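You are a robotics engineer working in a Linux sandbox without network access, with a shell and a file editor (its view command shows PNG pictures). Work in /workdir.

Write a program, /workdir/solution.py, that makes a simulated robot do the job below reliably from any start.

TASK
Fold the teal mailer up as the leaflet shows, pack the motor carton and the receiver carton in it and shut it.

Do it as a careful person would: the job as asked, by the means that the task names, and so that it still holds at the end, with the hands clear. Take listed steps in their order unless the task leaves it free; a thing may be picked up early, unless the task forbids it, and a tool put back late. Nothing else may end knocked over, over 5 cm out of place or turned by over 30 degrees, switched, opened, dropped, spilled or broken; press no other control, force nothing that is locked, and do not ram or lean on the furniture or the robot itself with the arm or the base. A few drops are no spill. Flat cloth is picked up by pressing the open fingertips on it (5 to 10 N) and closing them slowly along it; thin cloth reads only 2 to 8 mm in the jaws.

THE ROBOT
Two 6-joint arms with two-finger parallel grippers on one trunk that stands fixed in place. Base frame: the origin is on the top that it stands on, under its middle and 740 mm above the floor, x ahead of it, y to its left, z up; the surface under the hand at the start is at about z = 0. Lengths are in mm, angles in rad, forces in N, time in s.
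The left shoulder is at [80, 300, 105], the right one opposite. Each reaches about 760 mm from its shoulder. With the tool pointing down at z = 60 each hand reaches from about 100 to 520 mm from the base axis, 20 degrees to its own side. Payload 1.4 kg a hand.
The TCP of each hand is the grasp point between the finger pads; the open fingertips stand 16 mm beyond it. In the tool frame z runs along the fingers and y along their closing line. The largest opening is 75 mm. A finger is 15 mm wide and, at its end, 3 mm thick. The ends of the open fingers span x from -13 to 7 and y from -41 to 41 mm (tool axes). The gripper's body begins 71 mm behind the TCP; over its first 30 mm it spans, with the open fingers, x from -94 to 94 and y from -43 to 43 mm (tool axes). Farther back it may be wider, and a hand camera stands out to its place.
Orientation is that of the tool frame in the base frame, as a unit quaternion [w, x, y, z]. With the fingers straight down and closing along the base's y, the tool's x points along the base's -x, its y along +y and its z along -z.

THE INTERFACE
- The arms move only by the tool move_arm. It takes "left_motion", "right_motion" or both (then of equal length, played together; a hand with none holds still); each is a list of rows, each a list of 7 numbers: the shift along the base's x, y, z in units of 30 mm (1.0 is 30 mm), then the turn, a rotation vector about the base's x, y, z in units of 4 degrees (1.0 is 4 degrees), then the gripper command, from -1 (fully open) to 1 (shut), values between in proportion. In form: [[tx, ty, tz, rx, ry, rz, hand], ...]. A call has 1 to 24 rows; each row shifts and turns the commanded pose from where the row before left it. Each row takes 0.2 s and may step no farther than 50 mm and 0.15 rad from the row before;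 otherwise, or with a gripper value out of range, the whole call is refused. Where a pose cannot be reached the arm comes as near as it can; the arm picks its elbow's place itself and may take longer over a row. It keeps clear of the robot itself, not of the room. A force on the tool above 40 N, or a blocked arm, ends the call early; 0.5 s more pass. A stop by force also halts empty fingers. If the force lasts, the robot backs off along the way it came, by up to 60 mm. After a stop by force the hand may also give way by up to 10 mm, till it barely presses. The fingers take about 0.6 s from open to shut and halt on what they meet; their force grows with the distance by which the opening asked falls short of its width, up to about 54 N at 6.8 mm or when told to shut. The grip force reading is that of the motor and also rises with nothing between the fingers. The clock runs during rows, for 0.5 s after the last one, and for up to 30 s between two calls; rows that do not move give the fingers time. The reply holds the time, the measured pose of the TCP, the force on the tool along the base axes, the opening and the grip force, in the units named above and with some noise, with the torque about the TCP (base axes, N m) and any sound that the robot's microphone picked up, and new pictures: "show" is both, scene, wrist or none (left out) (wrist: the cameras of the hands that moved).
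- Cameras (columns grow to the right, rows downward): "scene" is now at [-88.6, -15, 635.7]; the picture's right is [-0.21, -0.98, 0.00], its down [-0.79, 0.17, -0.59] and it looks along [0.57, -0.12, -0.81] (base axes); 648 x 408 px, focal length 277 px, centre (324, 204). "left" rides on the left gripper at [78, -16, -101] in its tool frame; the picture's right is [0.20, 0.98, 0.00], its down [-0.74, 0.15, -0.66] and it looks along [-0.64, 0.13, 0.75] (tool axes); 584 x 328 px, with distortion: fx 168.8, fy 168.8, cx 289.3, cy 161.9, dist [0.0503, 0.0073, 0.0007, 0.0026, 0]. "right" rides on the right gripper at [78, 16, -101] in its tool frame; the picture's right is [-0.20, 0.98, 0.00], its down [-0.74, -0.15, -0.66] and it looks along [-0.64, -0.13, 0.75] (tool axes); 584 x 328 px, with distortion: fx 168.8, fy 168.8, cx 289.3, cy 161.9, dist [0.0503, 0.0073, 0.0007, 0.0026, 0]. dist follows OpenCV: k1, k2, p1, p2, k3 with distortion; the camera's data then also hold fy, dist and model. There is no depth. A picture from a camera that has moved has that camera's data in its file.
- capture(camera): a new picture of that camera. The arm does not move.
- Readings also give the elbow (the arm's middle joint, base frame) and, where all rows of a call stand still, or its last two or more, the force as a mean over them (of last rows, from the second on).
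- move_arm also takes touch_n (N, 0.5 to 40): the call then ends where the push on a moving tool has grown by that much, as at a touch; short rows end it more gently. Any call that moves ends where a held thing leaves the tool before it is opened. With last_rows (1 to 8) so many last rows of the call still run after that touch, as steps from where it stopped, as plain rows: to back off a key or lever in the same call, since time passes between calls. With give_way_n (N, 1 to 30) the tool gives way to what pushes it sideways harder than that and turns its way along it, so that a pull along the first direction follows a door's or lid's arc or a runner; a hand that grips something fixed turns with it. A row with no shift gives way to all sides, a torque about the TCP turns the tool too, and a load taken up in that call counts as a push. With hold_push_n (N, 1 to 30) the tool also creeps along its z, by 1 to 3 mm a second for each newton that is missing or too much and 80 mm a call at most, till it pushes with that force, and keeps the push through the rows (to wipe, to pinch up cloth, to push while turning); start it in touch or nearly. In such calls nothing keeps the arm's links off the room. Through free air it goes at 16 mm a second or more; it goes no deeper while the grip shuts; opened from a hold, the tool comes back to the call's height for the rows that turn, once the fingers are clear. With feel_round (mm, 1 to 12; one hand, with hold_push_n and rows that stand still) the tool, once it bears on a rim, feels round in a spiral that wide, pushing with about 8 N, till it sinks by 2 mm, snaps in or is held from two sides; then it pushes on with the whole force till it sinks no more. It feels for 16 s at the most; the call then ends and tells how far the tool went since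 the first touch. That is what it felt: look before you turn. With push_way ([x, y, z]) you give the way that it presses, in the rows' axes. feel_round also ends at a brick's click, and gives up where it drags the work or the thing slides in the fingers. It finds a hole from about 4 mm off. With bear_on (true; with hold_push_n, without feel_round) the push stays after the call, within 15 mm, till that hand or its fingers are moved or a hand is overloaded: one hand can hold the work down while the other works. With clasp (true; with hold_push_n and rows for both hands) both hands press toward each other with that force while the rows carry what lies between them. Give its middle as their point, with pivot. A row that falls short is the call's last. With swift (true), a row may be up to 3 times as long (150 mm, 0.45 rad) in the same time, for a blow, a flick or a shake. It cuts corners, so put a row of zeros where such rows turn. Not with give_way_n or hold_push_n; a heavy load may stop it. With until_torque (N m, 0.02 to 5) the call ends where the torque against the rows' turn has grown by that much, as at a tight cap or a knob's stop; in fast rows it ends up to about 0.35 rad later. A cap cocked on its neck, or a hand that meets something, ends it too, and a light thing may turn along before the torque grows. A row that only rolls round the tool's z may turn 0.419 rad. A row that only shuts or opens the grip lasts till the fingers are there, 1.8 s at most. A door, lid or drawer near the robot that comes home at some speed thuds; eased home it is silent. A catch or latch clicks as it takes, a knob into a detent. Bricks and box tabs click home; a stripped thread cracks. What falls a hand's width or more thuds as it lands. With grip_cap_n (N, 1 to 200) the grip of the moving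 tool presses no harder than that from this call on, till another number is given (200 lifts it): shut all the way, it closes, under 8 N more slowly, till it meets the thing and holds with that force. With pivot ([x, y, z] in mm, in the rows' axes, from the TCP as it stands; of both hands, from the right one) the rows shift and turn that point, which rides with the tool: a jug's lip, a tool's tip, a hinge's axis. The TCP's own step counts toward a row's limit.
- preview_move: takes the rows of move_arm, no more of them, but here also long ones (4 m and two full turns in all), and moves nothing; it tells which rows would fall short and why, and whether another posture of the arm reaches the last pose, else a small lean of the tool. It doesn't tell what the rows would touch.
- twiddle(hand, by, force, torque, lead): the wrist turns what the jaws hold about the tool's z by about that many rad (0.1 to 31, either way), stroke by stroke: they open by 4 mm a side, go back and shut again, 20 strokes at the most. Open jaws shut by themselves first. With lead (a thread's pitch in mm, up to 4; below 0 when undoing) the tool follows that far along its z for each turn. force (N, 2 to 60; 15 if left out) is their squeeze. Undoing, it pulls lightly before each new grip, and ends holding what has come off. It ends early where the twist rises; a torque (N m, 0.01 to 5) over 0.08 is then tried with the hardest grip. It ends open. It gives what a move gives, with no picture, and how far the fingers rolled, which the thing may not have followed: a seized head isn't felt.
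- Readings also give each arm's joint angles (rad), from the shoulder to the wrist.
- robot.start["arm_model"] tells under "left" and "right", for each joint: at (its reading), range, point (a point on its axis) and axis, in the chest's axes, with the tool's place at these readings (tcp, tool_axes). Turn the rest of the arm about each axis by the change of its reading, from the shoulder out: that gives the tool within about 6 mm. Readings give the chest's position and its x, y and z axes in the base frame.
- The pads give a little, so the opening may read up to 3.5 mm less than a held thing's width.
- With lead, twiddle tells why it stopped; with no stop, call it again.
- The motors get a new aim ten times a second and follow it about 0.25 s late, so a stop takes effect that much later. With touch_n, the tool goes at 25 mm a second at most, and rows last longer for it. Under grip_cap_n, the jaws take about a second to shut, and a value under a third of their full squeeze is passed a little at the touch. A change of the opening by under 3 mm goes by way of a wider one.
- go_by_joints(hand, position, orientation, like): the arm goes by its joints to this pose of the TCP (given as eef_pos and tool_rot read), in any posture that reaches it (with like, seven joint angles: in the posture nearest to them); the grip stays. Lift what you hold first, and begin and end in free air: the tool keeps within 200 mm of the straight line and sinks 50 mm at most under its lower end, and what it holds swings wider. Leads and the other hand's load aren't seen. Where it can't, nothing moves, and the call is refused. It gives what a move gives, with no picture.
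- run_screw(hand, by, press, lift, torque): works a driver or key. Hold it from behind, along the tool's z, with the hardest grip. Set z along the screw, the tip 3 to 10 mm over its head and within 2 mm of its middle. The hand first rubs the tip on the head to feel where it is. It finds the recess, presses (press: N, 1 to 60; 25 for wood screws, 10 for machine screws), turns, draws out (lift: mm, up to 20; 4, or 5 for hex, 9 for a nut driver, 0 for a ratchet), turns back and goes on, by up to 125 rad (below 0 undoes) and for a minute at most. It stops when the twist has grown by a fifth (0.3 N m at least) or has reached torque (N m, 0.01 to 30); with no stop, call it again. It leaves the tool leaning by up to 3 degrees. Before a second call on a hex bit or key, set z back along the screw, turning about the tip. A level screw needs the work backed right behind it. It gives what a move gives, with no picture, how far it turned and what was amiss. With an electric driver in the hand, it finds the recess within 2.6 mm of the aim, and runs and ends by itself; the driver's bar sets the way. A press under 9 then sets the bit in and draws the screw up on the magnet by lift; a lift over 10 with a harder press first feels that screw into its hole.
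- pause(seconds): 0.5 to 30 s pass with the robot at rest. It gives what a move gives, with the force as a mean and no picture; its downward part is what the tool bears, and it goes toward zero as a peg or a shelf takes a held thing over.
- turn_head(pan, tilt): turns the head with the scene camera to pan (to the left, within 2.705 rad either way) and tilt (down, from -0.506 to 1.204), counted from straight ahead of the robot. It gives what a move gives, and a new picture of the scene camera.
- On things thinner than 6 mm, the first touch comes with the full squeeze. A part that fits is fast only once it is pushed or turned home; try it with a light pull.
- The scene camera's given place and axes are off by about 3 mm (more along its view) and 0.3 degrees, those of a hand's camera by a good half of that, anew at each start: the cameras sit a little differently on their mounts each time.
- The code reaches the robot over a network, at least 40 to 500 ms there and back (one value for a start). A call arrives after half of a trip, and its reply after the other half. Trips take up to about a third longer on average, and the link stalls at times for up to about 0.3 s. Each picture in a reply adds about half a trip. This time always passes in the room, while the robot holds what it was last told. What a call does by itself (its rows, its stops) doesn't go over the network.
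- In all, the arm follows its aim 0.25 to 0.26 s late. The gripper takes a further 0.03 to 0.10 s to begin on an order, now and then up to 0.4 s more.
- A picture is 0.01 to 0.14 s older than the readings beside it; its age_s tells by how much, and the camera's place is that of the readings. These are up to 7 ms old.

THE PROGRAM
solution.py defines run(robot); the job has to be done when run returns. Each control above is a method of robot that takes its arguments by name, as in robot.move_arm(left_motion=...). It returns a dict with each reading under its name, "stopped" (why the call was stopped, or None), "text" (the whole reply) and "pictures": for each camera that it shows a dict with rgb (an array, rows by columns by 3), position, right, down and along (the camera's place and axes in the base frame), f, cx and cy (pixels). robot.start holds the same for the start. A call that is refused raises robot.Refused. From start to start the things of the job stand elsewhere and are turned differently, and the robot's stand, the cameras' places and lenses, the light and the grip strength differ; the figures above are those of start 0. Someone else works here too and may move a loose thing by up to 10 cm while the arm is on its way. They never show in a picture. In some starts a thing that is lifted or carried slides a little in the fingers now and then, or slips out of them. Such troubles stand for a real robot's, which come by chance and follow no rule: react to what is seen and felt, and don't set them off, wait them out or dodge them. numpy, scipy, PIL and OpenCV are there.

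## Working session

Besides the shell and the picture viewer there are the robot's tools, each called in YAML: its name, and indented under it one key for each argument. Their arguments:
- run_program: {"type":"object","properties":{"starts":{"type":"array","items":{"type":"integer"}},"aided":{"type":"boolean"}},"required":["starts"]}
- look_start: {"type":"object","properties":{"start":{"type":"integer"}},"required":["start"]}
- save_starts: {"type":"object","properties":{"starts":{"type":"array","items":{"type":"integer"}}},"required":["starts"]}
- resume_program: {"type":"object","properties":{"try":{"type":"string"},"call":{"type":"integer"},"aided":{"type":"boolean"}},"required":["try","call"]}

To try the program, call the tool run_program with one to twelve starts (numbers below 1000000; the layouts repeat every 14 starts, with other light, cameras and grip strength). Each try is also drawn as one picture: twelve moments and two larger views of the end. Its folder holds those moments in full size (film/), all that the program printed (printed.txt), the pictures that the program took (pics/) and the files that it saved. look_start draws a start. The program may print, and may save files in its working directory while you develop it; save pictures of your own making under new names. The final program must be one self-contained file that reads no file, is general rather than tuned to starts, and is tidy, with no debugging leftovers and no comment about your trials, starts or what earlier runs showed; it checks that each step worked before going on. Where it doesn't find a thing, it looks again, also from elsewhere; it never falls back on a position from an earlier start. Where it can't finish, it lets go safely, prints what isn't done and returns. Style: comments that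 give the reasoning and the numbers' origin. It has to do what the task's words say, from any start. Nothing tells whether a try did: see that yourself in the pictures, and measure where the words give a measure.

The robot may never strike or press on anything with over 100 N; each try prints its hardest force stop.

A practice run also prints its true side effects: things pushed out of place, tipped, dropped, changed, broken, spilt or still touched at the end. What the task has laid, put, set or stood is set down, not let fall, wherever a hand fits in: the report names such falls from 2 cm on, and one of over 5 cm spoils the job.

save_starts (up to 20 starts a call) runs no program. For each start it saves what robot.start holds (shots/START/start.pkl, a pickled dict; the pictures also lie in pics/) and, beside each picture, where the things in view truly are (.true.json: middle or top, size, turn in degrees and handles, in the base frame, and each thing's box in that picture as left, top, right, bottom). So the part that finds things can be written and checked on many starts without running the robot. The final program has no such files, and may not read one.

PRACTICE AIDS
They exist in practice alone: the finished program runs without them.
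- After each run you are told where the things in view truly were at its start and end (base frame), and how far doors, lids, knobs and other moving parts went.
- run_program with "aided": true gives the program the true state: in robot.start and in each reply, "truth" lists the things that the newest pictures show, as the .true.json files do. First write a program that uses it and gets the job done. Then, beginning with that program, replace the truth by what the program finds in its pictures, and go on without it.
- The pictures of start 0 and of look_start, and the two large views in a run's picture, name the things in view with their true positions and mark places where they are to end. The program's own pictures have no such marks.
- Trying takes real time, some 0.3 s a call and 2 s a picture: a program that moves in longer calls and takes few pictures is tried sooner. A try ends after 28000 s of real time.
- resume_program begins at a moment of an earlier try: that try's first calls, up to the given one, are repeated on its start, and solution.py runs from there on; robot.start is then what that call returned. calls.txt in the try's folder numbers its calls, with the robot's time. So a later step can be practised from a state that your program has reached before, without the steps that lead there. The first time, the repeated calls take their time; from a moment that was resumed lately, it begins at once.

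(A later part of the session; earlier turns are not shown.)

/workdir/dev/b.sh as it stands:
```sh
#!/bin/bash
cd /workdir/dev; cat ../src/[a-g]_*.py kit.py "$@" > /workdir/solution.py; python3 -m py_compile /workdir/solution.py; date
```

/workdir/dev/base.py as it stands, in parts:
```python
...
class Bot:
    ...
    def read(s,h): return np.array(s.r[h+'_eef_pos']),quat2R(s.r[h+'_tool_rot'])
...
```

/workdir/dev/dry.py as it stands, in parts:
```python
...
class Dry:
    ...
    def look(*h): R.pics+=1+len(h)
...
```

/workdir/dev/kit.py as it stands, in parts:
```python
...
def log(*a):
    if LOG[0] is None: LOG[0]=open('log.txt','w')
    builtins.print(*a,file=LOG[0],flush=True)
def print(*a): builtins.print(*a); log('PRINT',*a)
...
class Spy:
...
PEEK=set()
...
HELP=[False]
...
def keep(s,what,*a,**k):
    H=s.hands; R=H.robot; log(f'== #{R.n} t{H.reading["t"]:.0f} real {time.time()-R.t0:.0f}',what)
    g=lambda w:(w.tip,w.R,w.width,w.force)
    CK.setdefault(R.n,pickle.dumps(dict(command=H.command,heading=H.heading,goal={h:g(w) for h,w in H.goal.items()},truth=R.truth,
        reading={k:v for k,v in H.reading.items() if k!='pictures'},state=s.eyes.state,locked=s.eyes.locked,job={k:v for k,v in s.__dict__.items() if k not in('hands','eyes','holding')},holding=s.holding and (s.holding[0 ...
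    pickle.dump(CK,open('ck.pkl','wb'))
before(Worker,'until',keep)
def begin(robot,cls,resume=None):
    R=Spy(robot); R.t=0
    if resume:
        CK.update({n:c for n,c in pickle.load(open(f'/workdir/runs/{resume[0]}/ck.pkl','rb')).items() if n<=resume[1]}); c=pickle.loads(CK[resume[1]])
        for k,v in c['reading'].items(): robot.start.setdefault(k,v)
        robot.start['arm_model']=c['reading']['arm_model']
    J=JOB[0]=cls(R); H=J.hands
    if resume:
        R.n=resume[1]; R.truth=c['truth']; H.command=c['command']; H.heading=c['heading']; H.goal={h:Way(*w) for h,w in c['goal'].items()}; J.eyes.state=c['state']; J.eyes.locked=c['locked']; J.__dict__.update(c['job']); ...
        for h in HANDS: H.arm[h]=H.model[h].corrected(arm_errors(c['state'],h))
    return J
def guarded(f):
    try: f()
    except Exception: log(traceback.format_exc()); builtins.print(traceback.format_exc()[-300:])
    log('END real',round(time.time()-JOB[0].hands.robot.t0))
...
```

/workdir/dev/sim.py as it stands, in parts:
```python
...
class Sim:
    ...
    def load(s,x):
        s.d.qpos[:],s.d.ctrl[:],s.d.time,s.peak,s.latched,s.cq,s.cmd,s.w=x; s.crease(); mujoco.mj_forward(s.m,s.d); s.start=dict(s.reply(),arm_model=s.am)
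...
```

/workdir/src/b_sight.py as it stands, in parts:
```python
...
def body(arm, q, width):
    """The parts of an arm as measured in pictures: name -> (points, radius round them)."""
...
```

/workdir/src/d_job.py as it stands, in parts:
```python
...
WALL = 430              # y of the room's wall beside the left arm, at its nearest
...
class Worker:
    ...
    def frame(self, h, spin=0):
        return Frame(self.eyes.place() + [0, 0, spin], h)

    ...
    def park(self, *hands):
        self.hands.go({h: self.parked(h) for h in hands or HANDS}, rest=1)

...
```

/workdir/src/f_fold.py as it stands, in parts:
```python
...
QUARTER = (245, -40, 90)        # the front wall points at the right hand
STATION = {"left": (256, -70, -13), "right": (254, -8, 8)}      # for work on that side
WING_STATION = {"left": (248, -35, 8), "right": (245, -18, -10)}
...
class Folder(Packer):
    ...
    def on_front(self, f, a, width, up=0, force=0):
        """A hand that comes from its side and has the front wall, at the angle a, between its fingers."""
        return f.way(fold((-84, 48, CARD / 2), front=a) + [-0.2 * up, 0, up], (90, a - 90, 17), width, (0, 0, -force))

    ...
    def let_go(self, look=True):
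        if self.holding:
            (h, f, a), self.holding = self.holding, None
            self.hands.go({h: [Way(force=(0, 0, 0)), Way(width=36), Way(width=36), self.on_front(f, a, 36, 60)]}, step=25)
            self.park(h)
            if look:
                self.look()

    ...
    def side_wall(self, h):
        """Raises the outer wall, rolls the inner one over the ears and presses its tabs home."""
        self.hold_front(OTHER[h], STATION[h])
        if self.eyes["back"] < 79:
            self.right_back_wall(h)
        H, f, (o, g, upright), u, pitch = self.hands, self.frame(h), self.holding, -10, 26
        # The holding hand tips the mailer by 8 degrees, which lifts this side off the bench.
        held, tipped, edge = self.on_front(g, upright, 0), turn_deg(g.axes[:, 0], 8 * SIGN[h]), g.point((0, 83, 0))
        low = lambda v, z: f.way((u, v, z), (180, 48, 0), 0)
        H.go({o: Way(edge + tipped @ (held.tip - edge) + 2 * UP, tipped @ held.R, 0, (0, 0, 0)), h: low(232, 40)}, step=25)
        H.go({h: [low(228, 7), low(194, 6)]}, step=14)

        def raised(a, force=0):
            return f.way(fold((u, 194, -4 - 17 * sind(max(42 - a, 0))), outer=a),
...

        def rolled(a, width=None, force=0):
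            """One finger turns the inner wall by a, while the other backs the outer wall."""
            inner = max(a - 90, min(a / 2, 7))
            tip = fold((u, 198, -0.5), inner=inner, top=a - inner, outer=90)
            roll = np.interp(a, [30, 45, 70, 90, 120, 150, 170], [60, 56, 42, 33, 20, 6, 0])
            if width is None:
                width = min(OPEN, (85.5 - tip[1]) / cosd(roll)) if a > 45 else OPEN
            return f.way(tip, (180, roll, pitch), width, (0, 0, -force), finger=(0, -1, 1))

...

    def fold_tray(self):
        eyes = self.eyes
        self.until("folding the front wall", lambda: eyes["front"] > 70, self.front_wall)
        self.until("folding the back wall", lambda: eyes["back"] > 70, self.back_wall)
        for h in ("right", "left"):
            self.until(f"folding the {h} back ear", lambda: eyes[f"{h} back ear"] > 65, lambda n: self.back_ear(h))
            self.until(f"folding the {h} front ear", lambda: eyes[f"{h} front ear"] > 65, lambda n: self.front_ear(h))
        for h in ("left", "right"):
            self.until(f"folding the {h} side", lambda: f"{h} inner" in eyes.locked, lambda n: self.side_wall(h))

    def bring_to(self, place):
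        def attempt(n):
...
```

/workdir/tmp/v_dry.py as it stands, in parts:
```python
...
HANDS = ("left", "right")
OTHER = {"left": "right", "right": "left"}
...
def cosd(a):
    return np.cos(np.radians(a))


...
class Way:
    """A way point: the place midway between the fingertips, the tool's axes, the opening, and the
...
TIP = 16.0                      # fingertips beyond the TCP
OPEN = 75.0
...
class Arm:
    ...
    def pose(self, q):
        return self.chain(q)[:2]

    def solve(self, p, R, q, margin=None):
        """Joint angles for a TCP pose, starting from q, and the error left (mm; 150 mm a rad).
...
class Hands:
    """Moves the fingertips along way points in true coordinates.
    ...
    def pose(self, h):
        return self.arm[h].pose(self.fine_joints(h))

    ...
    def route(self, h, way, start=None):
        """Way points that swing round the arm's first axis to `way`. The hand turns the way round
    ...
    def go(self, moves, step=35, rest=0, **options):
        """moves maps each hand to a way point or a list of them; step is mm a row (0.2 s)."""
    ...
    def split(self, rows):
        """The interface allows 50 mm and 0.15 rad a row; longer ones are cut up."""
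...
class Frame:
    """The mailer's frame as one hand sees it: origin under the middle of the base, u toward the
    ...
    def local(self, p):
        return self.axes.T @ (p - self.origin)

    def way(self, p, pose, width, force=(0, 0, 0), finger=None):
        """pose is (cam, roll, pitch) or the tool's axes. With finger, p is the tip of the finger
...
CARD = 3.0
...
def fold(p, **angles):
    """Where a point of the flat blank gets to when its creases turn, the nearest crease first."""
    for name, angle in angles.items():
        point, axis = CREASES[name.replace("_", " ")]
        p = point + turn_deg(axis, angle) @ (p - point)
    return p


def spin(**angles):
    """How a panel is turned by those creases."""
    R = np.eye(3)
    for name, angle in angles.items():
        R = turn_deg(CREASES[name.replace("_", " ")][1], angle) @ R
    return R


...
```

```bash
cd /workdir; cat dev/dry.py dev/v.sh; for p in "1 141" "2 168" "3 147" "4 141"; do set -- $p; sed -n "$2p" runs/062_start$1/calls.txt; grep "== #$2 " runs/062_start$1/log.txt; done; grep -A14 "folding the front wall" runs/062_start1/log.txt | cut -c1-200 | head -5;  awk '/lifting the front/{p=1} /right back ear/{p=0} p' runs/062_start1/log.txt | cut -c1-190 | grep -v TEXT
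```

```text
import inspect
class Dry:
    class Refused(Exception): pass
    def __init__(s,n):
        s.start=pickle.load(open(f'/workdir/shots/{n}/start.pkl','rb')); s.T=truth_of(n); s.t=0; s.calls=0; s.G={}; s.pics=0
    def turn_head(s,**k): return {}
    def move_arm(s,**k):
        H=J.hands; r=dict(text='click',stopped=None,pictures={}); s.calls+=1
        Q={h:H.joints(h) for h in HANDS}; P={h:H.command[h] for h in HANDS}; W={h:H.width(h) for h in HANDS}
        n=len(k.get('left_motion') or k['right_motion']); s.t+=0.2*n+0.8
        name=[f for f in inspect.stack() if f.function not in('move_arm','send','go','<lambda>','park','press','release')][0]; key=f'{name.function}:{name.lineno}'
        for i in range(n):
            for h in HANDS:
                if h+'_motion' in k:
                    row=np.array(k[h+'_motion'][i]); assert np.isfinite(row).all() and abs(row[6])<=1
                    P[h]=(P[h][0]+30*row[:3],turn(np.radians(4*row[3:6]))@P[h][1]); Q[h]=H.model[h].solve(*P[h],Q[h])[0]; W[h]=(1-row[6])*37.5
            B={h:body(H.model[h],Q[h],W[h]) for h in HANDS}; g={}
            g['hands']=min(cdist(a,b).min()-ra-rb for a,ra in B['left'].values() for b,rb in B['right'].values())
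            for h in HANDS:
                if h+'_motion' not in k: continue
                for nm,(p,rr) in B[h].items():
                    nm=nm if isinstance(nm,str) else 'finger'
                    g[h[0]+' '+nm+'/wall']=WALL-p[:,1].max()-rr; g[h[0]+' '+nm+'/post']=min(cdist(p,q).min()-rr-rq for q,rq in POST.values())
                    if nm not in("column","upper arm","elbow","forearm"):
                        for o in("column","upper arm"): g[f'{h[0]} {nm}/{o}']=cdist(p,B[h][o][0]).min()-rr-B[h][o][1]
                        if nm!='finger' and (p[:,0]<420).any(): g[f'{h[0]} {nm}/table']=p[p[:,0]<420,2].min()-rr+8
            a=min(g,key=g.get)
            if g[a]<s.G.get(key,(22,))[0]: s.G[key]=(round(g[a]),a)
        for h in HANDS:
            x,y,z,w=Rotation.from_matrix(P[h][1]).as_quat(); q=np.zeros(7); q[JOINTS]=Q[h]
            if W[h] in(37,39) or abs(W[h]-37)<.01 or abs(W[h]-39)<.01: W[h]+=6
            r.update({h+'_eef_pos':P[h][0],h+'_tool_rot':[w,x,y,z],h+'_joint angles':q,h+'_width':W[h]})
        if 'show' in k: r['pictures']=s.start['pictures']; s.pics+=2
        return r
def unreach(s,h,goal,miss,q):
    name=[f for f in inspect.stack() if f.function not in('unreach','plan','go','<dictcomp>','<lambda>','park','press','release')][0]; key=f'{name.function}:{name.lineno} reach'
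    a=s.arm[h]; j=np.minimum(q-a.limits[:,0],a.limits[:,1]-q).argmin()+1
    if -miss<s.robot.G.get(key,(-8,))[0]: s.robot.G[key]=(-round(miss),f'{h} J{j}')
Hands.out_of_reach=unreach
for n in sys.argv[1:]:
    R=Dry(n); J=Folder(R); E=J.eyes; T=R.T; C={c:dict(x=T[c+' carton']['centre'][0],y=T[c+' carton']['centre'][1],yaw=T[c+' carton']['yaw']) for c in CARTONS}; IN=set()
    E.state.update(true_place(T)); E.find_blank=lambda:1; E.calibrate=lambda v:True
    def look(*h): R.pics+=1+len(h)
    E.look=look; E.find_carton=lambda n,c:dict(C[n]); E.check_carton=lambda n,c,h:c; E.shows_inside=lambda n,c:n in IN
    def wrap_(name,fn):
        old=getattr(J,name)
        def new(*a): r=old(*a); fn(*a); return r
        setattr(J,name,new)
    def stroke(goal,old=J.stroke):
        p=E.place(); off=goal-p; old(goal); d=off[:2]/max(1,abs(wrap(off[2]))/45); E.state['x']+=.9*d[0]; E.state['y']+=.9*d[1]; print('stroke',p,end=' ')
    J.stroke=stroke
    wrap_('flick',lambda:E.state.update(front=14)); wrap_('right_back_wall',lambda *a:E.state.update(back=82)); wrap_('back_ear',lambda *a:E.state.update(back=70))
    def put(h,name,way):
        p=way.tip-0.4*np.degrees(np.arcsin(way.R[2,0]*-1))*way.R[:,0]*[1,1,0]; C[name].update(x=p[0],y=p[1],yaw=np.degrees(np.arctan2(way.R[1,0],way.R[0,0])))
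        if abs(p[1])<100: IN.add(name)
    wrap_('set_down',put)
    def slid(h,name,c): p=np.array([c['x'],c['y']]); p=p+100*unit([240,170*SIGN[h]]-p); C[name].update(x=p[0],y=p[1]); print('slid',end=' ')
    wrap_('slide_out',slid)
    for f in (J.wake,J.clear_bench,J.fold_tray,J.pack_all,J.close_lid): f()
    print('\n',n,'t',round(R.t),'calls',R.calls,'pics',R.pics,{k:v for k,v in R.G.items() if len(sys.argv)==2 or k.split(':')[0] in('stroke','pick','shelve','slide_out','pack','set_down','wake','lower','clear_bench','calibrate')})
#!/bin/bash
cd /workdir/dev; f=$1; shift; cat ../src/[a-g]_*.py vkit.py $f > ../tmp/v_$f; python3 ../tmp/v_$f "$@"
141 312.1 s move_arm
== #141 t312 real 789 folding the left side
168 388.7 s move_arm
== #168 t389 real 925 folding the left side
147 343.5 s move_arm
== #147 t344 real 850 folding the left side
141 294.5 s move_arm
== #141 t294 real 756 folding the left side
== #30 t69 real 129 folding the front wall
== #30 t69 real 129 turning the blank
#36 t81 stroke [234. -63. 123.] err [ 0.2 -0.9  0.1] tilt 0 
#41 t93 stroke [239. -48.  95.] err [ 0.4 -0.   0.4] tilt 0 
#45 t96 front_wall [239. -48.  95.] err [ 0.6 -0.2  0.3] tilt 0 
== #47 t105 real 211 lifting the front wall's edge
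#54 t118 flick [240. -47.  96.] err [-0.3 -0.4 -0.4] tilt 0 front=10(-0)
   peek#56 front_wall:1211 [240. -47.  96.] 0 r [-122.   20.    0.] F [ 0. -0. -1.] w 0.0 front=10
   peek#58 front_wall:1212 [240. -47.  96.] 0 r [-99.  21.   2.] F [ 4. -0. -2.] w 0.0 front=14
   peek#60 front_wall:1213 [240. -47.  96.] 0 r [-31.  22.  44.] F [ 5. -0. -3.] w 0.0 front=113
   peek#62 front_wall:1214 [240. -47.  96.] 0 r [-10.  21.  26.] F [  7.  -0. -13.] w 0.0 front=146 Lfe=-24 Rfe=-24
#68 t139 front_wall [240. -47.  96.] err [-0.4 -0.4 -0.3] tilt 0 front=78(+1) Lfe=-10(+1) Rfe=-10(+3)
== #68 t139 real 307 folding the back wall
== #68 t139 real 307 turning the blank round
#77 t159 swing [238. -18.   1.] err [ 0.3 -0.9 -0.7] tilt 0 
   peek#82 back_wall:1252 [240. -18.   2.] 0 r [105.  45. 162.] F [-0. -1.  1.] w 0.0 back=69 front=78 Lfe=-10 lid=9
   peek#90 back_wall:1257 [240. -18.   2.] 0 r [-60.  41. 137.] F [-1. -1. -2.] w 0.0 back=126 Rfe=-10
   peek#92 back_wall:1259 [240. -18.   2.] 0 r [10. 36. 42.] F [-2. -3. -7.] w 0.0 back=138 Lbe=-4 lid=2 Rbe=-4
   peek#94 back_wall:1260 [240. -18.   2.] 0 r [ 3. 37. 32.] F [ -4.  -7. -20.] w 0.0 back=146 Lbe=-17 Rbe=-17
#100 t209 back_wall [240. -18.   2.] err [-0.  -0.8 -0.1] tilt 0 Lbe=-7(+1) Rbe=-7(+1)
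```

```bash
cd /workdir; python3 - <<'E'
import re
p='dev/kit.py'; s=open(p).read()
s=s.replace("""def begin(robot,cls,resume=None):
    R=Spy(robot); R.t=0
""","""def locate(robot):
    import glob
    for p in sorted(glob.glob('/workdir/runs/*/ck.pkl'))[::-1]:
        try: K=pickle.load(open(p,'rb'))
        except Exception: continue
        for n,c in K.items():
            r=pickle.loads(c)['reading']
            if abs(r['t']-robot.start['t'])<1.5 and all(np.abs(np.array(r[k])-robot.start[k]).max()<1 for k in('left_eef_pos','right_eef_pos') if k in robot.start) and n>3 and p.split('/')[-2].split('_')[1] in STARTS.get(round(robot.start['t']),p): return p.split('/')[-2],n
STARTS={}
def begin(robot,cls,resume=None):
    R=Spy(robot); R.t=0
    if resume is None and robot.start.get('t',0)>1: resume=locate(robot); log('RESUME',resume,sorted(robot.start))
""")
open(p,'w').write(s)
p='src/f_fold.py'; s=open(p).read()
s=s.replace("return f.way(fold((-84, 48, CARD / 2), front=a) + [-0.2 * up, 0, up], (90, a - 90, 17), width, (0, 0, -force))",
"return f.way(fold((-88, 52, CARD / 2), front=a) + [-0.2 * up, 0, up], (90, a - 90, 30), width, (0, 0, -force))")
a=s.index("        def rolled(a, width=None, force=0):"); b=s.index("    def fold_tray(self):")
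s=s[:a]+'''        def rolled(a, width=None, load=1):
            """One finger turns the inner wall by a, while the other backs the outer wall. The first
            slides away from the creases as it goes: under that pull the narrow top folds first."""
            inner, r = max(a - 90, min(a / 2, 7)), np.interp(a, [5, 60, 120, 155], [24, 30, 41, 48])
            tip = fold((u, 151 + r, -0.5), inner=inner, top=a - inner, outer=90)
            roll = np.interp(a, [30, 45, 70, 90, 120, 150, 170], [60, 56, 42, 33, 20, 6, 0])
            if width is None:
                width = min(OPEN, (85.5 - tip[1]) / cosd(roll)) if a > 45 else OPEN
            force = load * spin(top=a, outer=90) @ [0, 1.5, 120 / (r + 7)]
            return f.way(tip, (180, roll, pitch), width, np.minimum(force, 0), finger=(0, -1, 1))

        H.go({h: [rolled(5, width, 0) for width in np.linspace(0, OPEN, 11)]}, step=12)
        for angles in ((15, 30, 45), (60, 72), (84, 96), (108, 120), (130, 140), (150, 155)):
            H.go({h: [rolled(a) for a in angles]}, step=6, rest=1)
        self.seat(h, u, pitch)

    def seat(self, h, u, pitch):
        """The fingers pinch the double wall to its finished thickness, which brings the tabs over
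        their slots, and pull it down until they click."""
        H, f = self.hands, self.frame(h)
        at = lambda z, width, force=0: f.way((u, 80, z), (180, 0, pitch), width, (0, 0, -force))
        for width in (9.1, 8.7):
            H.go({h: at(20, width)}, step=3, rest=2)
            heard = H.reading["text"]
            H.go({h: [at(18, width, 6), at(8, width, 8)]}, step=2.5, rest=1)
            heard += H.reading["text"]
            H.go({h: Way(force=(0, 0, 0))}, rest=1)
            if "click" in heard:
                break
            H.go({h: [Way(width=15), at(24, 15)]}, step=8)
        v = f.local(H.tip(h))[1]
        H.go({h: [Way(width=30), Way(width=30), f.way((u - 10, v, 80), (180, 0, pitch), 30)]}, step=20, rest=1)
        self.park(h)
        shut = {f"{h} {name}": 90 for name in ("outer", "top", "inner", "front ear", "back ear")}
        if "click" in heard:
            self.eyes.locked |= set(shut)
        self.look(shut)

'''+s[b:]
open(p,'w').write(s)
E
cat > dev/n2.py <<'E'
def run(robot):
    J=begin(robot,Folder); HELP[0]=True; PEEK.update(('side_wall','seat'))
    def f():
        J.let_go(); J.side_wall('left'); keep(J,'left done')
        if 'left inner' in J.eyes.locked: J.side_wall('right'); keep(J,'right done')
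    guarded(f)
E
dev/v.sh dry.py 6; dev/b.sh n2.py
```

```text
stroke [ 260.4  -82.9 -171.2] stroke [254.1 -65.3 132.8] 
 6 t 556 calls 215 pics 92 {'calibrate:948': (22, 'l elbow/wall'), 'calibrate:950': (21, 'l elbow/wall'), 'front_wall:1199': (19, 'r camera/upper arm'), 'front_wall:1201': (8, 'l rail/table'), 'front_wall:1211': (17, 'r rail/table'), 'front_wall:1212': (22, 'r rail/table'), 'front_wall:1216': (14, 'l rail/table'), 'swing:1225': (19, 'hands'), 'back_wall:1250': (12, 'r camera/table'), 'hold_front:1277': (-1, 'l elbow/wall'), 'let_go:1292': (2, 'l elbow/wall'), 'hold_front:1282': (-4, 'r camera/column'), 'side_wall:1357': (3, 'r camera/column'), 'side_wall:1365': (-5, 'r camera/column'), 'side_wall:1385': (18, 'hands'), 'seat:1394': (11, 'hands'), 'seat:1396': (12, 'hands'), 'seat:1398': (12, 'hands'), 'seat:1403': (12, 'hands'), 'let_go:1291': (3, 'r camera/column'), 'side_wall:1366': (19, 'r camera/column'), 'pack:1082': (2, 'hands'), 'lower:890': (-38, 'hands'), 'lower:891': (-34, 'hands'), 'set_down:1041': (-37, 'hands'), 'set_down:1042': (-35, 'hands'), 'pack:1085': (10, 'l camera/column'), 'tuck_flap:1454 reach': (-8, 'right J4'), 'tuck_flap:1457 reach': (-14, 'right J4'), 'tuck_flap:1460 reach': (-8, 'right J4'), 'wing:1479': (16, 'l elbow/wall'), 'wing:1480': (17, 'l elbow/wall'), 'wing:1481': (18, 'l elbow/wall'), 'wing:1482': (10, 'l camera/column')}
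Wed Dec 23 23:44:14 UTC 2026
```

```bash
cd /workdir; sed -n '140,165p' src/b_sight.py; cat > dev/w1.py <<'E'
st=pickle.load(open('/workdir/shots/6/start.pkl','rb'))
class R: start=st
H=Hands(R)
def Q(h,w,q=None):
    a=H.model[h]; q0=a.usual
    for ww in H.route(h,w,Way(a.pose(q0)[0],a.pose(q0)[1],0)): q0,miss=a.solve(ww.tip-TIP*ww.R[:,2],ww.R,q0)
    return q0,miss
def own(h,q,w):
    a=H.model[h]; B=body(a,q,w); g={}
    for nm,(p,rr) in B.items():
        nm=nm if isinstance(nm,str) else 'finger'
        g[nm+'/wall']=WALL-p[:,1].max()-rr
        if nm not in("column","upper arm","elbow","forearm"):
            for o in("column","upper arm"): g[f'{nm}/{o}']=cdist(p,B[o][0]).min()-rr-B[o][1]
    g['lim']=4*np.degrees(min((q-a.limits[:,0]).min(),(a.limits[:,1]-q).min()))
    k=min(g,key=g.get); return round(g[k]),k
def both(q,w):
    B={h:body(H.model[h],q[h],w[h]) for h in HANDS}
    d,a,b=min((round(cdist(a,b).min()-ra-rb),str(n),str(m)) for n,(a,ra) in B['left'].items() for m,(b,rb) in B['right'].items()); return d,a,b
for h,places in(('left',[(256,-70,-13),(256,-60,-13),(256,-60,-5),(256,-70,-20),(256,-55,-20)]),('right',[(254,-8,8),(254,-20,8),(254,-20,15),(254,-30,8)])):
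  o=OTHER[h]
  for place in places:
    f,g=Frame(place,h),Frame(place,o)
    print(h,place,'work',[own(h,Q(h,f.way(p,pose,0))[0],0) for p,pose in(((-10,232,40),(180,48,0)),((-10,228,7),(180,48,0)),((-10,100,80),(180,60,26)),((-10,80,10),(180,0,26)))])
    for v,pt in((48,17),(56,22),(60,22),(52,26),(52,30)):
        w=g.way(fold((-88,v,1.5),front=90),(90,0,pt),0); qo=Q(o,w)[0]
        print('   ',v,pt,own(o,qo,0),own(o,Q(o,g.way((-62,v,100),(90,-10,pt),0))[0],0),[both({o:qo,h:Q(h,f.way((u,80,12),(180,r,p),9))[0]},{o:0,h:9}) for u,r,p in((-10,0,26),(0,4,26),(-10,6,35))])
E
dev/v.sh w1.py
```

```text
        "forearm": (line(points[2] + [0, 0, 45], points[3], 8), 33),
        "wrist": (np.array([points[3] - 30 * axes[3], points[3] + 30 * axes[3],
                            points[4] + 45 * unit(points[4] - points[5])]), 38),
        "neck": (tool(line([-44, 0, -95], [-44, 0, -190], 4)), 31),
        "rail": (tool([(x, y, -74) for x in (-84, -40, 4) for y in (-36, 0, 36)]), 11),
        "stalk": (tool(line([-20, 0, -119], [85, -16 * side, -114], 5)), 8),
        "camera": (tool([[87, -17 * side, -111]]), 23),
    }
    for s in (1, -1):
        y = s * width / 2
        parts["finger", s] = (tool([(0, y, 12), (3, y + 8 * s, -62), (-84, y + 8 * s, -62), (-82, y + 8 * s, -46)]), 6)
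    return parts


# The head's post rises from a round foot at the origin and leans back.
POST = {"foot": (np.array([[0.0, 0, 20]]), 50), "post": (line([0, 0, 60], [-80, 0, 420], 12), 27)}


# --------------------------------------------------------------------------- seeing

class View:
    """A picture redrawn for an ideal camera in the same place. A plan is redrawn as looking
    straight down, 2 mm to the pixel on the bench, with x upward."""

    def __init__(self, name, picture, hands, plan=False):
        self.name, self.centre, self.plan = name, np.array(picture["position"], float), plan or name == "scene"
left (256, -70, -13) work [(58, 'elbow/wall'), (61, 'elbow/wall'), (39, 'elbow/wall'), (82, 'column/wall')]
    48 17 (34, 'camera/column') (38, 'camera/column') [(-30, 'wrist', 'wrist'), (-16, 'wrist', 'wrist'), (-4, 'wrist', 'wrist')]
    56 22 (21, 'camera/column') (21, 'camera/column') [(-5, 'wrist', 'wrist'), (11, 'wrist', 'wrist'), (23, 'wrist', 'wrist')]
    60 22 (19, 'camera/column') (18, 'camera/column') [(-1, 'wrist', 'wrist'), (15, 'wrist', 'wrist'), (27, 'wrist', 'wrist')]
    52 26 (21, 'camera/column') (16, 'camera/column') [(7, 'wrist', 'wrist'), (24, 'wrist', 'wrist'), (34, 'wrist', 'wrist')]
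    52 30 (19, 'camera/column') (9, 'camera/column') [(23, 'wrist', 'wrist'), (40, 'wrist', 'wrist'), (50, 'wrist', 'wrist')]
left (256, -60, -13) work [(55, 'elbow/wall'), (57, 'elbow/wall'), (38, 'elbow/wall'), (82, 'column/wall')]
    48 17 (40, 'camera/column') (44, 'camera/column') [(-30, 'wrist', 'wrist'), (-15, 'wrist', 'wrist'), (-5, 'wrist', 'wrist')]
    56 22 (27, 'camera/column') (27, 'camera/column') [(-5, 'wrist', 'wrist'), (12, 'wrist', 'wrist'), (22, 'wrist', 'wrist')]
    60 22 (24, 'camera/column') (24, 'camera/column') [(-1, 'wrist', 'wrist'), (16, 'wrist', 'wrist'), (26, 'wrist', 'wrist')]
    52 26 (27, 'camera/column') (22, 'camera/column') [(7, 'wrist', 'wrist'), (24, 'wrist', 'wrist'), (34, 'wrist', 'wrist')]
    52 30 (25, 'camera/column') (15, 'camera/column') [(23, 'wrist', 'wrist'), (40, 'wrist', 'wrist'), (50, 'wrist', 'wrist')]
left (256, -60, -5) work [(43, 'camera/column'), (46, 'camera/column'), (15, 'elbow/wall'), (82, 'column/wall')]
    48 17 (50, 'camera/column') (46, 'camera/column') [(-29, 'wrist', 'wrist'), (-20, 'wrist', 'wrist'), (4, 'wrist', 'wrist')]
    56 22 (41, 'camera/column') (33, 'camera/column') [(-4, 'wrist', 'wrist'), (8, 'wrist', 'wrist'), (29, 'wrist', 'wrist')]
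    60 22 (39, 'camera/column') (31, 'camera/column') [(-1, 'wrist', 'wrist'), (12, 'wrist', 'wrist'), (32, 'wrist', 'wrist')]
    52 26 (40, 'camera/column') (29, 'camera/column') [(7, 'wrist', 'wrist'), (20, 'wrist', 'wrist'), (40, 'wrist', 'wrist')]
    52 30 (39, 'camera/column') (23, 'camera/column') [(22, 'wrist', 'wrist'), (37, 'wrist', 'wrist'), (54, 'rail', "('finger', -1)")]
left (256, -70, -20) work [(67, 'elbow/wall'), (70, 'elbow/wall'), (54, 'elbow/wall'), (82, 'column/wall')]
    48 17 (31, 'camera/column') (43, 'camera/column') [(-23, 'wrist', 'wrist'), (-5, 'wrist', 'wrist'), (-6, 'wrist', 'wrist')]
    56 22 (16, 'camera/column') (24, 'camera/column') [(2, 'wrist', 'wrist'), (20, 'wrist', 'wrist'), (22, 'wrist', 'wrist')]
    60 22 (12, 'camera/column') (20, 'camera/column') [(5, 'wrist', 'wrist'), (24, 'wrist', 'wrist'), (26, 'wrist', 'wrist')]
    52 26 (15, 'camera/column') (18, 'camera/column') [(13, 'wrist', 'wrist'), (32, 'wrist', 'wrist'), (35, 'wrist', 'wrist')]
    52 30 (13, 'camera/column') (10, 'camera/column') [(29, 'wrist', 'wrist'), (47, 'wrist', 'wrist'), (51, 'wrist', 'wrist')]
left (256, -55, -20) work [(61, 'elbow/wall'), (63, 'elbow/wall'), (52, 'elbow/wall'), (82, 'column/wall')]
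    48 17 (43, 'camera/column') (54, 'camera/column') [(-21, 'wrist', 'wrist'), (-3, 'wrist', 'wrist'), (-5, 'wrist', 'wrist')]
    56 22 (27, 'camera/column') (35, 'camera/column') [(3, 'wrist', 'wrist'), (22, 'wrist', 'wrist'), (23, 'wrist', 'wrist')]
    60 22 (23, 'camera/column') (32, 'camera/column') [(7, 'wrist', 'wrist'), (26, 'wrist', 'wrist'), (27, 'wrist', 'wrist')]
    52 26 (27, 'camera/column') (30, 'camera/column') [(15, 'wrist', 'wrist'), (34, 'wrist', 'wrist'), (35, 'wrist', 'wrist')]
    52 30 (24, 'camera/column') (22, 'camera/column') [(30, 'wrist', 'wrist'), (49, 'wrist', 'wrist'), (52, 'wrist', 'wrist')]
right (254, -8, 8) work [(53, 'camera/upper arm'), (56, 'camera/column'), (54, 'camera/column'), (133, 'camera/column')]
    48 17 (82, 'column/wall') (68, 'elbow/wall') [(-30, 'wrist', 'wrist'), (-13, 'wrist', 'wrist'), (-6, 'wrist', 'wrist')]
    56 22 (62, 'elbow/wall') (40, 'elbow/wall') [(-5, 'wrist', 'wrist'), (13, 'wrist', 'wrist'), (20, 'wrist', 'wrist')]
    60 22 (59, 'elbow/wall') (36, 'elbow/wall') [(-1, 'wrist', 'wrist'), (17, 'wrist', 'wrist'), (24, 'wrist', 'wrist')]
    52 26 (52, 'elbow/wall') (27, 'elbow/wall') [(7, 'wrist', 'wrist'), (25, 'wrist', 'wrist'), (32, 'wrist', 'wrist')]
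    52 30 (39, 'elbow/wall') (12, 'elbow/wall') [(23, 'wrist', 'wrist'), (41, 'wrist', 'wrist'), (48, 'wrist', 'wrist')]
right (254, -20, 8) work [(55, 'camera/upper arm'), (59, 'camera/column'), (44, 'camera/column'), (122, 'camera/column')]
    48 17 (82, 'column/wall') (79, 'elbow/wall') [(-29, 'wrist', 'wrist'), (-11, 'wrist', 'wrist'), (-6, 'wrist', 'wrist')]
    56 22 (72, 'elbow/wall') (51, 'elbow/wall') [(-3, 'wrist', 'wrist'), (15, 'wrist', 'wrist'), (21, 'wrist', 'wrist')]
    60 22 (69, 'elbow/wall') (47, 'elbow/wall') [(0, 'wrist', 'wrist'), (18, 'wrist', 'wrist'), (24, 'wrist', 'wrist')]
    52 26 (62, 'elbow/wall') (38, 'elbow/wall') [(8, 'wrist', 'wrist'), (27, 'wrist', 'wrist'), (33, 'wrist', 'wrist')]
    52 30 (49, 'elbow/wall') (23, 'elbow/wall') [(24, 'wrist', 'wrist'), (43, 'wrist', 'wrist'), (48, 'wrist', 'wrist')]
right (254, -20, 15) work [(48, 'lim'), (78, 'lim'), (46, 'camera/column'), (111, 'camera/column')]
    48 17 (82, 'column/wall') (82, 'column/wall') [(-18, 'wrist', 'wrist'), (1, 'wrist', 'wrist'), (-4, 'wrist', 'wrist')]
    56 22 (75, 'elbow/wall') (62, 'elbow/wall') [(6, 'wrist', 'wrist'), (26, 'wrist', 'wrist'), (24, 'wrist', 'wrist')]
    60 22 (71, 'elbow/wall') (58, 'elbow/wall') [(10, 'wrist', 'wrist'), (29, 'wrist', 'wrist'), (28, 'wrist', 'wrist')]
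    52 26 (64, 'elbow/wall') (49, 'elbow/wall') [(18, 'wrist', 'wrist'), (38, 'wrist', 'wrist'), (37, 'wrist', 'wrist')]
    52 30 (50, 'elbow/wall') (33, 'elbow/wall') [(33, 'wrist', 'wrist'), (53, 'wrist', 'wrist'), (53, 'wrist', 'wrist')]
right (254, -30, 8) work [(57, 'camera/upper arm'), (62, 'camera/column'), (37, 'camera/column'), (113, 'camera/column')]
    48 17 (82, 'column/wall') (82, 'column/wall') [(-27, 'wrist', 'wrist'), (-10, 'wrist', 'wrist'), (-6, 'wrist', 'wrist')]
    56 22 (80, 'elbow/wall') (60, 'elbow/wall') [(-2, 'wrist', 'wrist'), (16, 'wrist', 'wrist'), (21, 'wrist', 'wrist')]
    60 22 (77, 'elbow/wall') (56, 'elbow/wall') [(1, 'wrist', 'wrist'), (20, 'wrist', 'wrist'), (25, 'wrist', 'wrist')]
    52 26 (70, 'elbow/wall') (47, 'elbow/wall') [(10, 'wrist', 'wrist'), (28, 'wrist', 'wrist'), (33, 'wrist', 'wrist')]
    52 30 (56, 'elbow/wall') (32, 'elbow/wall') [(25, 'wrist', 'wrist'), (44, 'wrist', 'wrist'), (49, 'wrist', 'wrist')]
```

```bash
cd /workdir; python3 - <<'E'
p='src/f_fold.py'; s=open(p).read()
s=s.replace("return f.way(fold((-88, 52, CARD / 2), front=a) + [-0.2 * up, 0, up], (90, a - 90, 30), width, (0, 0, -force))",
"return f.way(fold((-88, 54, CARD / 2), front=a) + [-0.2 * up, 0, up], (90, a - 90, 27 - up / 8), width, (0, 0, -force))")
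s=s.replace('STATION = {"left": (256, -70, -13), "right": (254, -8, 8)}','STATION = {"left": (256, -54, -17), "right": (254, -18, 12)}')
s=s.replace("self.holding, -10, 26","self.holding, -3, 30")
s=s.replace("at = lambda z, width, force=0: f.way((u, 80, z), (180, 0, pitch)","at = lambda z, width, force=0: f.way((u, 80, z), (180, 3, pitch)")
s=s.replace("[60, 56, 42, 33, 20, 6, 0]","[60, 56, 42, 33, 20, 7, 3]")
s=s.replace("f.way((u - 10, v, 80), (180, 0, pitch), 30)","f.way((u - 15, v + 3, 80), (180, 6, pitch), 30)")
s=s.replace("""self.side_wall(h))
""","""self.side_wall(h))
        self.let_go()
""")
open(p,'w').write(s)
E
dev/v.sh dry.py 6; dev/b.sh n2.py
```

```text
stroke [ 260.4  -82.9 -171.2] stroke [254.1 -65.3 132.8] 
 6 t 568 calls 220 pics 100 {'calibrate:948': (22, 'l elbow/wall'), 'calibrate:950': (21, 'l elbow/wall'), 'front_wall:1199': (19, 'r camera/upper arm'), 'front_wall:1201': (8, 'l rail/table'), 'front_wall:1211': (17, 'r rail/table'), 'front_wall:1212': (22, 'r rail/table'), 'front_wall:1216': (14, 'l rail/table'), 'swing:1225': (19, 'hands'), 'back_wall:1250': (12, 'r camera/table'), 'hold_front:1277': (14, 'l elbow/wall'), 'let_go:1292': (10, 'l elbow/wall'), 'hold_front:1282': (4, 'r camera/column'), 'side_wall:1357': (7, 'r camera/column'), 'side_wall:1365': (1, 'r camera/column'), 'side_wall:1385': (18, 'hands'), 'seat:1394': (18, 'hands'), 'seat:1396': (21, 'hands'), 'seat:1398': (21, 'hands'), 'seat:1403': (21, 'hands'), 'seat:1404': (19, 'l elbow/wall'), 'let_go:1291': (9, 'r camera/column'), 'pack:1085': (20, 'l elbow/wall'), 'wing:1480': (16, 'l elbow/wall'), 'wing:1481': (17, 'l elbow/wall'), 'wing:1482': (18, 'l elbow/wall'), 'wing:1483': (10, 'l camera/column')}
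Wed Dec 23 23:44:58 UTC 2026
```

```bash
cd /workdir; sed -i 's/"left": (256, -54, -17)/"left": (256, -44, -16)/' src/f_fold.py; dev/v.sh dry.py 6 | cut -c1-1000; dev/b.sh n2.py
```

```text
stroke [ 260.4  -82.9 -171.2] stroke [254.1 -65.3 132.8] 
 6 t 568 calls 220 pics 100 {'calibrate:948': (22, 'l elbow/wall'), 'calibrate:950': (21, 'l elbow/wall'), 'front_wall:1199': (19, 'r camera/upper arm'), 'front_wall:1201': (8, 'l rail/table'), 'front_wall:1211': (17, 'r rail/table'), 'front_wall:1212': (22, 'r rail/table'), 'front_wall:1216': (14, 'l rail/table'), 'swing:1225': (19, 'hands'), 'back_wall:1250': (12, 'r camera/table'), 'hold_front:1277': (14, 'l elbow/wall'), 'let_go:1292': (10, 'l elbow/wall'), 'hold_front:1282': (11, 'r camera/column'), 'side_wall:1357': (14, 'r camera/column'), 'side_wall:1365': (8, 'r camera/column'), 'side_wall:1385': (17, 'hands'), 'seat:1394': (18, 'hands'), 'seat:1396': (21, 'hands'), 'seat:1398': (21, 'hands'), 'seat:1403': (21, 'hands'), 'seat:1404': (18, 'l elbow/wall'), 'let_go:1291': (17, 'r camera/column'), 'pack:1085': (20, 'l elbow/wall'), 'wing:1480': (16, 'l elbow/wall'), 'wing:1481': (17, 'l elbow/wall'), 'wing:1482': (18, 'l elbow/wall'), 'wing:1483': (10, 'l camera/column')}
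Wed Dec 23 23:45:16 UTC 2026
```

resume_program:
  try: "062_start1"
  call: 141
  aided: true

```text
start 1: the program ran to its end; ended at 391 s after 57 calls; force stops 0; side effects: spares box front is still touched; picture: runs/063_start1/film.png
truly, at the start (base frame, mm): teal mailer middle [231.0, -61.0, 2.0], turned 87.0 degrees; motor carton middle [257.0, -393.0, 10.0], turned 126.0 degrees; teal mailer inside top [227.0, -60.0, 3.0], turned 87.0 degrees; receiver carton middle [197.0, 214.0, 9.0], turned -83.0 degrees; new propeller middle [242.0, -585.0, 17.0], turned 90.0 degrees; propeller block middle [242.0, -585.0, 9.0], turned 90.0 degrees; scrap tray middle [102.0, -570.0, 11.0], turned 90.0 degrees; teal mailer right inner wall middle [239.0, 120.0, 2.0], turned to -0.0 degrees (shut 90.0, open 0.0); teal mailer right wall top middle [238.0, 87.0, 2.0], turned to -0.0 degrees (shut 90.0, open 0.0); teal mailer right front ear middle [313.0, 37.0, 2.0], turned to -0.0 degrees (shut 90.0, open 0.0); teal mailer left inner wall middle [223.0, -241.0, 2.0], turned to -0.0 degrees (shut 90.0, open 0.0); wire guard middle [137.0, -800.0, 93.0], turned 90.0 degrees; cracked propeller middle [137.0, -800.0, 67.0], turned 90.0 degrees; teal mailer right outer wall middle [236.0, 53.0, 2.0], turned to -0.0 degrees (shut 90.0, open 0.0); teal mailer left wall top middle [224.0, -208.0, 2.0], turned to -0.0 degrees (shut 90.0, open 0.0); teal mailer left outer wall middle [226.0, -175.0, 2.0], turned to -0.0 degrees (shut 90.0, open 0.0)
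truly, at the end (base frame, mm): teal mailer middle [260.0, -45.0, 2.0], turned -106.0 degrees; motor carton middle [257.0, -393.0, 10.0], turned 126.0 degrees; teal mailer inside top [264.0, -46.0, 3.0], turned -106.0 degrees; receiver carton middle [250.0, 290.0, 9.0], turned 50.0 degrees; teal mailer right front ear middle [210.0, -117.0, 31.0], turned to 82.4 degrees (shut 90.0, open 0.0); teal mailer front wall middle [212.0, -32.0, 32.0], turned to 89.0 degrees (shut 90.0, open 0.0); teal mailer right back ear middle [271.0, -132.0, 34.0], turned to 88.7 degrees (shut 90.0, open 0.0); teal mailer right outer wall middle [229.0, -155.0, 2.0], turned to 0.7 degrees (shut 90.0, open 0.0); teal mailer right wall top middle [220.0, -187.0, 2.0], turned to 0.8 degrees (shut 90.0, open 0.0); teal mailer back wall middle [313.0, -60.0, 32.0], turned to 77.7 degrees (shut 90.0, open 0.0); teal mailer right lid wing middle [303.0, -155.0, 107.0], turned to 0.3 degrees (shut 90.0, open 0.0); teal mailer right inner wall middle [211.0, -219.0, 3.0], turned to 0.2 degrees (shut 90.0, open 0.0); teal mailer lid middle [329.0, -65.0, 108.0], turned to 0.6 degrees (shut 90.0, open 0.0); teal mailer left front ear middle [255.0, 41.0, 31.0], turned to 85.3 degrees (shut 90.0, open 0.0); teal mailer left inner wall middle [285.0, 45.0, 67.0], turned to 68.0 degrees (shut 90.0, open 0.0); teal mailer left back ear middle [315.0, 23.0, 34.0], turned to 87.9 degrees (shut 90.0, open 0.0)
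truly, parts that move: teal mailer right inner wall turns from 90 (shut) to 0 (open) degrees: -0 at the start, -0 to 0.2 on the way, 0.2 at the end; teal mailer right wall top turns from 90 (shut) to 0 (open) degrees: -0 at the start, -0 to 0.8 on the way, 0.8 at the end; teal mailer right front ear turns from 90 (shut) to 0 (open) degrees: -0 at the start, -24 to 160.3 on the way, 82.4 at the end; teal mailer left inner wall turns from 90 (shut) to 0 (open) degrees: -0 at the start, -0 to 115.7 on the way, 68 at the end; teal mailer right outer wall turns from 90 (shut) to 0 (open) degrees: -0 at the start, -0 to 7 on the way, 0.7 at the end; teal mailer left wall top turns from 90 (shut) to 0 (open) degrees: -0 at the start, -0 to 70.7 on the way, 39.8 at the end; teal mailer left outer wall turns from 90 (shut) to 0 (open) degrees: -0 at the start, -0.1 to 90.5 on the way, 51.6 at the end; teal mailer left back ear turns from 90 (shut) to 0 (open) degrees: 0 at the start, -17.1 to 171.7 on the way, 87.9 at the end
```

```bash
cd /workdir; ls -t runs | head -2; cut -c1-200 runs/$(ls -t runs | head -1)/log.txt
```

```text
063_start1
062_start2
RESUME ('062_start1', 141) ['arm_model', 'chest axes', 'chest position', 'head pan, tilt', "left joints allow a turn about the tool's z of", 'left_contact_force', 'left_eef_pos', 'left_elbow', 'left_g
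#146 t317 let_go [257. -75. -13.] err [-0.6 -0.  -0.2] tilt 0 back=62(-2) front=78(+1) Lfe=83(+7) Rbe=89(+0) Rfe=82(+6)
#151 t326 hold_front [261. -47. -16.] err [-0.2  0.8  0.1] tilt 0 front=89(+2) Lbe=90(+0)
#157 t340 right_back_wall [261. -47. -16.] err [-0.4  0.2  0.1] tilt 0 back=80(-1)
   peek#161 side_wall:1365 [260. -48. -16.] 0 l [ -2. 196.  15.] F [0. 0. 0.] w 0.0 back=79 front=89 Lbe=90 Lfe=83 Linner=5 Louter=10 Ltop=6 Rbe=89 Rfe=82
   peek#163 side_wall:1366 [260. -48. -16.] 0 l [ -2.  81. 114.] F [-0.  0.  0.] w 0.0 Lfe=89 Louter=86
#164 t352 side_wall [260. -48. -16.] err [-1.1 -0.4 -0.3] tilt 0 Lfe=89(+0) Linner=7(-4) Louter=86(+4) Ltop=7(-5)
   peek#167 side_wall:1385 [260. -48. -16.] 0 l [-6. 80. 58.] F [ 2. -6. -3.] w 75.0 Linner=12 Louter=90 Ltop=34
   peek#169 side_wall:1385 [260. -48. -16.] 0 l [-5. 65. 59.] F [ 1. -3. -3.] w 50.8 Ltop=66
   peek#171 side_wall:1385 [260. -48. -16.] 0 l [-5. 60. 49.] F [ 1. -2. -4.] w 53.0 Linner=29 Ltop=70
   peek#173 side_wall:1385 [260. -48. -16.] 0 l [-5. 62. 33.] F [-0.  1. -1.] w 48.5 Linner=58
   peek#175 side_wall:1385 [260. -48. -16.] 0 l [-5. 64. 24.] F [ 0.  1. -2.] w 40.5 Linner=73
   peek#177 side_wall:1385 [260. -48. -16.] 0 l [-5. 67. 17.] F [ 0.  1. -1.] w 31.5 Linner=86
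  #178 TEXT ['stopped in row 6 (left hand): the held thing left the tool; the commanded pose is now the measured one']
   peek#180 seat:1394 [259. -47. -16.] 0 l [-2. 78. 19.] F [ 0. -0.  1.] w 23.0 Linner=106 Ltop=65
   peek#182 seat:1396 [259. -47. -16.] 0 l [-2. 78. 13.] F [  2.  -1. -12.] w 9.8 Linner=112
   peek#184 seat:1398 [259. -47. -16.] 0 l [-1. 78. 14.] F [ 2. -1. -4.] w 9.5 
  #186 TEXT ['stopped in row 4 (left hand): the held thing left the tool; the commanded pose is now the measured one']
   peek#188 seat:1394 [260. -45. -16.] 0 l [-1. 78. 19.] F [-0. -0.  0.] w 8.8 
   peek#190 seat:1396 [260. -45. -16.] 0 l [-2. 77. 11.] F [  1.  -1. -11.] w 9.8 
   peek#192 seat:1398 [260. -45. -16.] 0 l [-1. 77. 11.] F [ 1. -1. -2.] w 9.5 
   peek#195 seat:1403 [260. -45. -16.] 0 l [-17.  79.  81.] F [-0.  0.  0.] w 29.5 Lfe=85 Linner=68 Louter=52 Ltop=40
#198 t391 seat [260. -45. -16.] err [-0.9 -0.4 -0.1] tilt 0 Lfe=85(+5) Linner=68(+17)
== #198 t391 real 266 left done
END real 266
```

```bash
cd /workdir; for d in runs/061* runs/062*; do echo $d; grep -E "front_wall:12(14|0[0-9]) |back_wall:12(59|60)|^#.* (front_wall|right_back_wall) .*(front|back)=" $d/log.txt | cut -c1-170 | sed 's/\[[^]]*\]//' ; done; grep -h -E "front=1[3-9][0-9]|back=1[3-9][0-9]" -B1 -A0 runs/03*/log.txt runs/04*/log.txt runs/050*/log.txt| cut -c1-150 | tail -50
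```

```text
runs/061_start0
#73 t151 front_wall  err [ 0.9 -0.6 -0.3] tilt 0 front=75(+0) Lfe=-6(+0) Rfe=-6(+2)
#163 t358 right_back_wall  err [-0.3  1.4 -0.5] tilt 0 back=80(-0)
runs/061_start12
#75 t184 front_wall  err [-0.8 -0.1 -0.2] tilt 0 front=76(-0) Lfe=-6(+1) Rfe=-6(+3)
#157 t398 right_back_wall  err [-2.3  1.3 -0. ] tilt 0 back=73(-0)
runs/061_start6
#69 t170 front_wall  err [ 1.  -0.2 -0. ] tilt 0 front=77(+0) Lfe=-8(+1) Rfe=-8(+3)
#151 t387 right_back_wall  err [-1.1  0.2 -0.3] tilt 0 back=77(-1) front=90(+66) Rwing=0(-4)
#158 t404 right_back_wall  err [-0.4  0.6 -0. ] tilt 0 front=91(+1)
runs/061_start8
#79 t179 front_wall  err [ 0.4 -0.1  0.2] tilt 0 front=76(-1) Lfe=-7(+2) Rfe=-7(+3)
#161 t361 right_back_wall  err [-0.3  0.5 -0.3] tilt 0 back=80(-1)
runs/062_start1
   peek#62 front_wall:1214  0 r [-10.  21.  26.] F [  7.  -0. -13.] w 0.0 front=146 Lfe=-24 Rfe=-24
#68 t139 front_wall  err [-0.4 -0.4 -0.3] tilt 0 front=78(+1) Lfe=-10(+1) Rfe=-10(+3)
   peek#92 back_wall:1259  0 r [10. 36. 42.] F [-2. -3. -7.] w 0.0 back=138 Lbe=-4 lid=2 Rbe=-4
   peek#94 back_wall:1260  0 r [ 3. 37. 32.] F [ -4.  -7. -20.] w 0.0 back=146 Lbe=-17 Rbe=-17
#147 t325 right_back_wall  err [-1.1 -0.3 -0.2] tilt 0 back=80(-2)
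runs/062_start2
   peek#82 front_wall:1214  0 r [-10.  21.  27.] F [  6.  -0. -12.] w 0.0 front=145 Lfe=-22 Rfe=-22
#88 t194 front_wall  err [ 0.1  0.4 -0.1] tilt 0 front=77(-0) Lfe=-8(+2) Rfe=-8(+4)
   peek#112 back_wall:1259  0 r [11. 35. 41.] F [-2. -2. -6.] w 0.0 back=139 Lbe=-5 lid=2 Rbe=-4
   peek#114 back_wall:1260  0 r [ 5. 37. 31.] F [ -4.  -6. -19.] w 0.0 back=146 Lbe=-18 Rbe=-18
#174 t401 right_back_wall  err [-0.1  1.2 -0.1] tilt 0 back=80(-1)
runs/062_start3
   peek#68 front_wall:1214  0 r [-10.  21.  26.] F [  7.  -0. -13.] w 0.0 front=146 Lfe=-26 Rfe=-26
#74 t159 front_wall  err [0.2 0.1 0.3] tilt 0 front=79(+0) Lfe=-10(+1) Rfe=-10(+5)
   peek#98 back_wall:1259  0 r [18. 33. 35.] F [-3.  0. -3.] w 0.0 back=137 lid=2
   peek#100 back_wall:1260  0 r [52. 42. -1.] F [-4.  2. -5.] w 0.0 back=120 Rwing=4
#153 t357 right_back_wall  err [-0.4  1.   0.1] tilt 0 back=75(-1)
runs/062_start4
   peek#62 front_wall:1214  0 r [-11.  21.  27.] F [  7.  -0. -13.] w 0.0 front=145 Lfe=-22 Rfe=-22
#68 t130 front_wall  err [-0.1 -0.5 -0.4] tilt 0 front=77(+0) Lfe=-8(+1) Rfe=-8(+3)
   peek#92 back_wall:1259  0 r [ 9. 36. 41.] F [-2. -3. -7.] w 0.0 back=139 Lbe=-5 lid=2 Rbe=-4
   peek#94 back_wall:1260  0 r [ 1. 37. 31.] F [ -4.  -7. -20.] w 0.0 back=146 Lbe=-18 Rbe=-18
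#147 t307 right_back_wall  err [-0.6 -0.6  0. ] tilt 0 back=80(-2)
#180 t363 right_back_wall  err [-0.1 -0.1  0.2] tilt 0 back=80(-2) Rfe=66(+0)
#209 t411 right_back_wall  err [-0.6 -0.1 -0.2] tilt 0 back=80(-2)
#30 t72.6 r [-17.9 -22.6  36.5] err [-0.8 -0.6 -1.1] F [ 1.6 -0.2 -1.4] w 0.0
     [243. -41.  92.] tilt 0 front=133 
#31 t74.4 r [-13.4 -22.8  32.3] err [-4.5 -0.8  4.2] F [ 6.1 -0.4 -8.7] w 0.0
     [243. -41.  92.] tilt 0 front=140 Lfe=-11 Rfe=-11 
#32 t76.2 r [ -9.9 -22.7  27.7] err [-6.5 -0.7 10.9] F [  7.7  -0.4 -12.8] w 0.0
     [243. -41.  92.] tilt 0 front=147 Lfe=-28 Rfe=-28 
     [243. -41.  92.] tilt 0 front=148 Lfe=-30 Rfe=-30 
--
#55 t142.4 l [-81.2  39.8 115.8] err [ 3.1 -0.7  0.8] F [-1.  -1.2 -1.4] w 0.0
     [234. -20.  -1.] tilt 0 back=135 lid=9 
--
#57 t145.5 r [ 7.9 36.7 41.7] err [-6.2  1.4  8.3] F [-2.  -3.7 -7.9] w 0.0
     [233. -20.   1.] tilt 0 back=139 Lbe=-6 lid=2 
#58 t147.5 r [ 2.  37.5 33.6] err [-2.6  2.5 15. ] F [ -3.5  -8.9 -19.6] w 0.0
     [233. -20.   1.] tilt 0 back=146 Lbe=-19 
--
#57 t145.8 r [ 8.  36.5 41.8] err [-6.1  1.2  8.4] F [-2.1 -3.5 -7.8] w 0.0
     [233. -20.   1.] tilt 0 back=139 Lbe=-5 lid=2 Rbe=-4 
#58 t147.8 r [ 0.2 38.9 30.7] err [-4.4  3.8 12.2] F [ -4.5  -8.6 -21.7] w 0.0
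     [233. -20.   1.] tilt 0 back=146 Lbe=-19 Rbe=-19 
```

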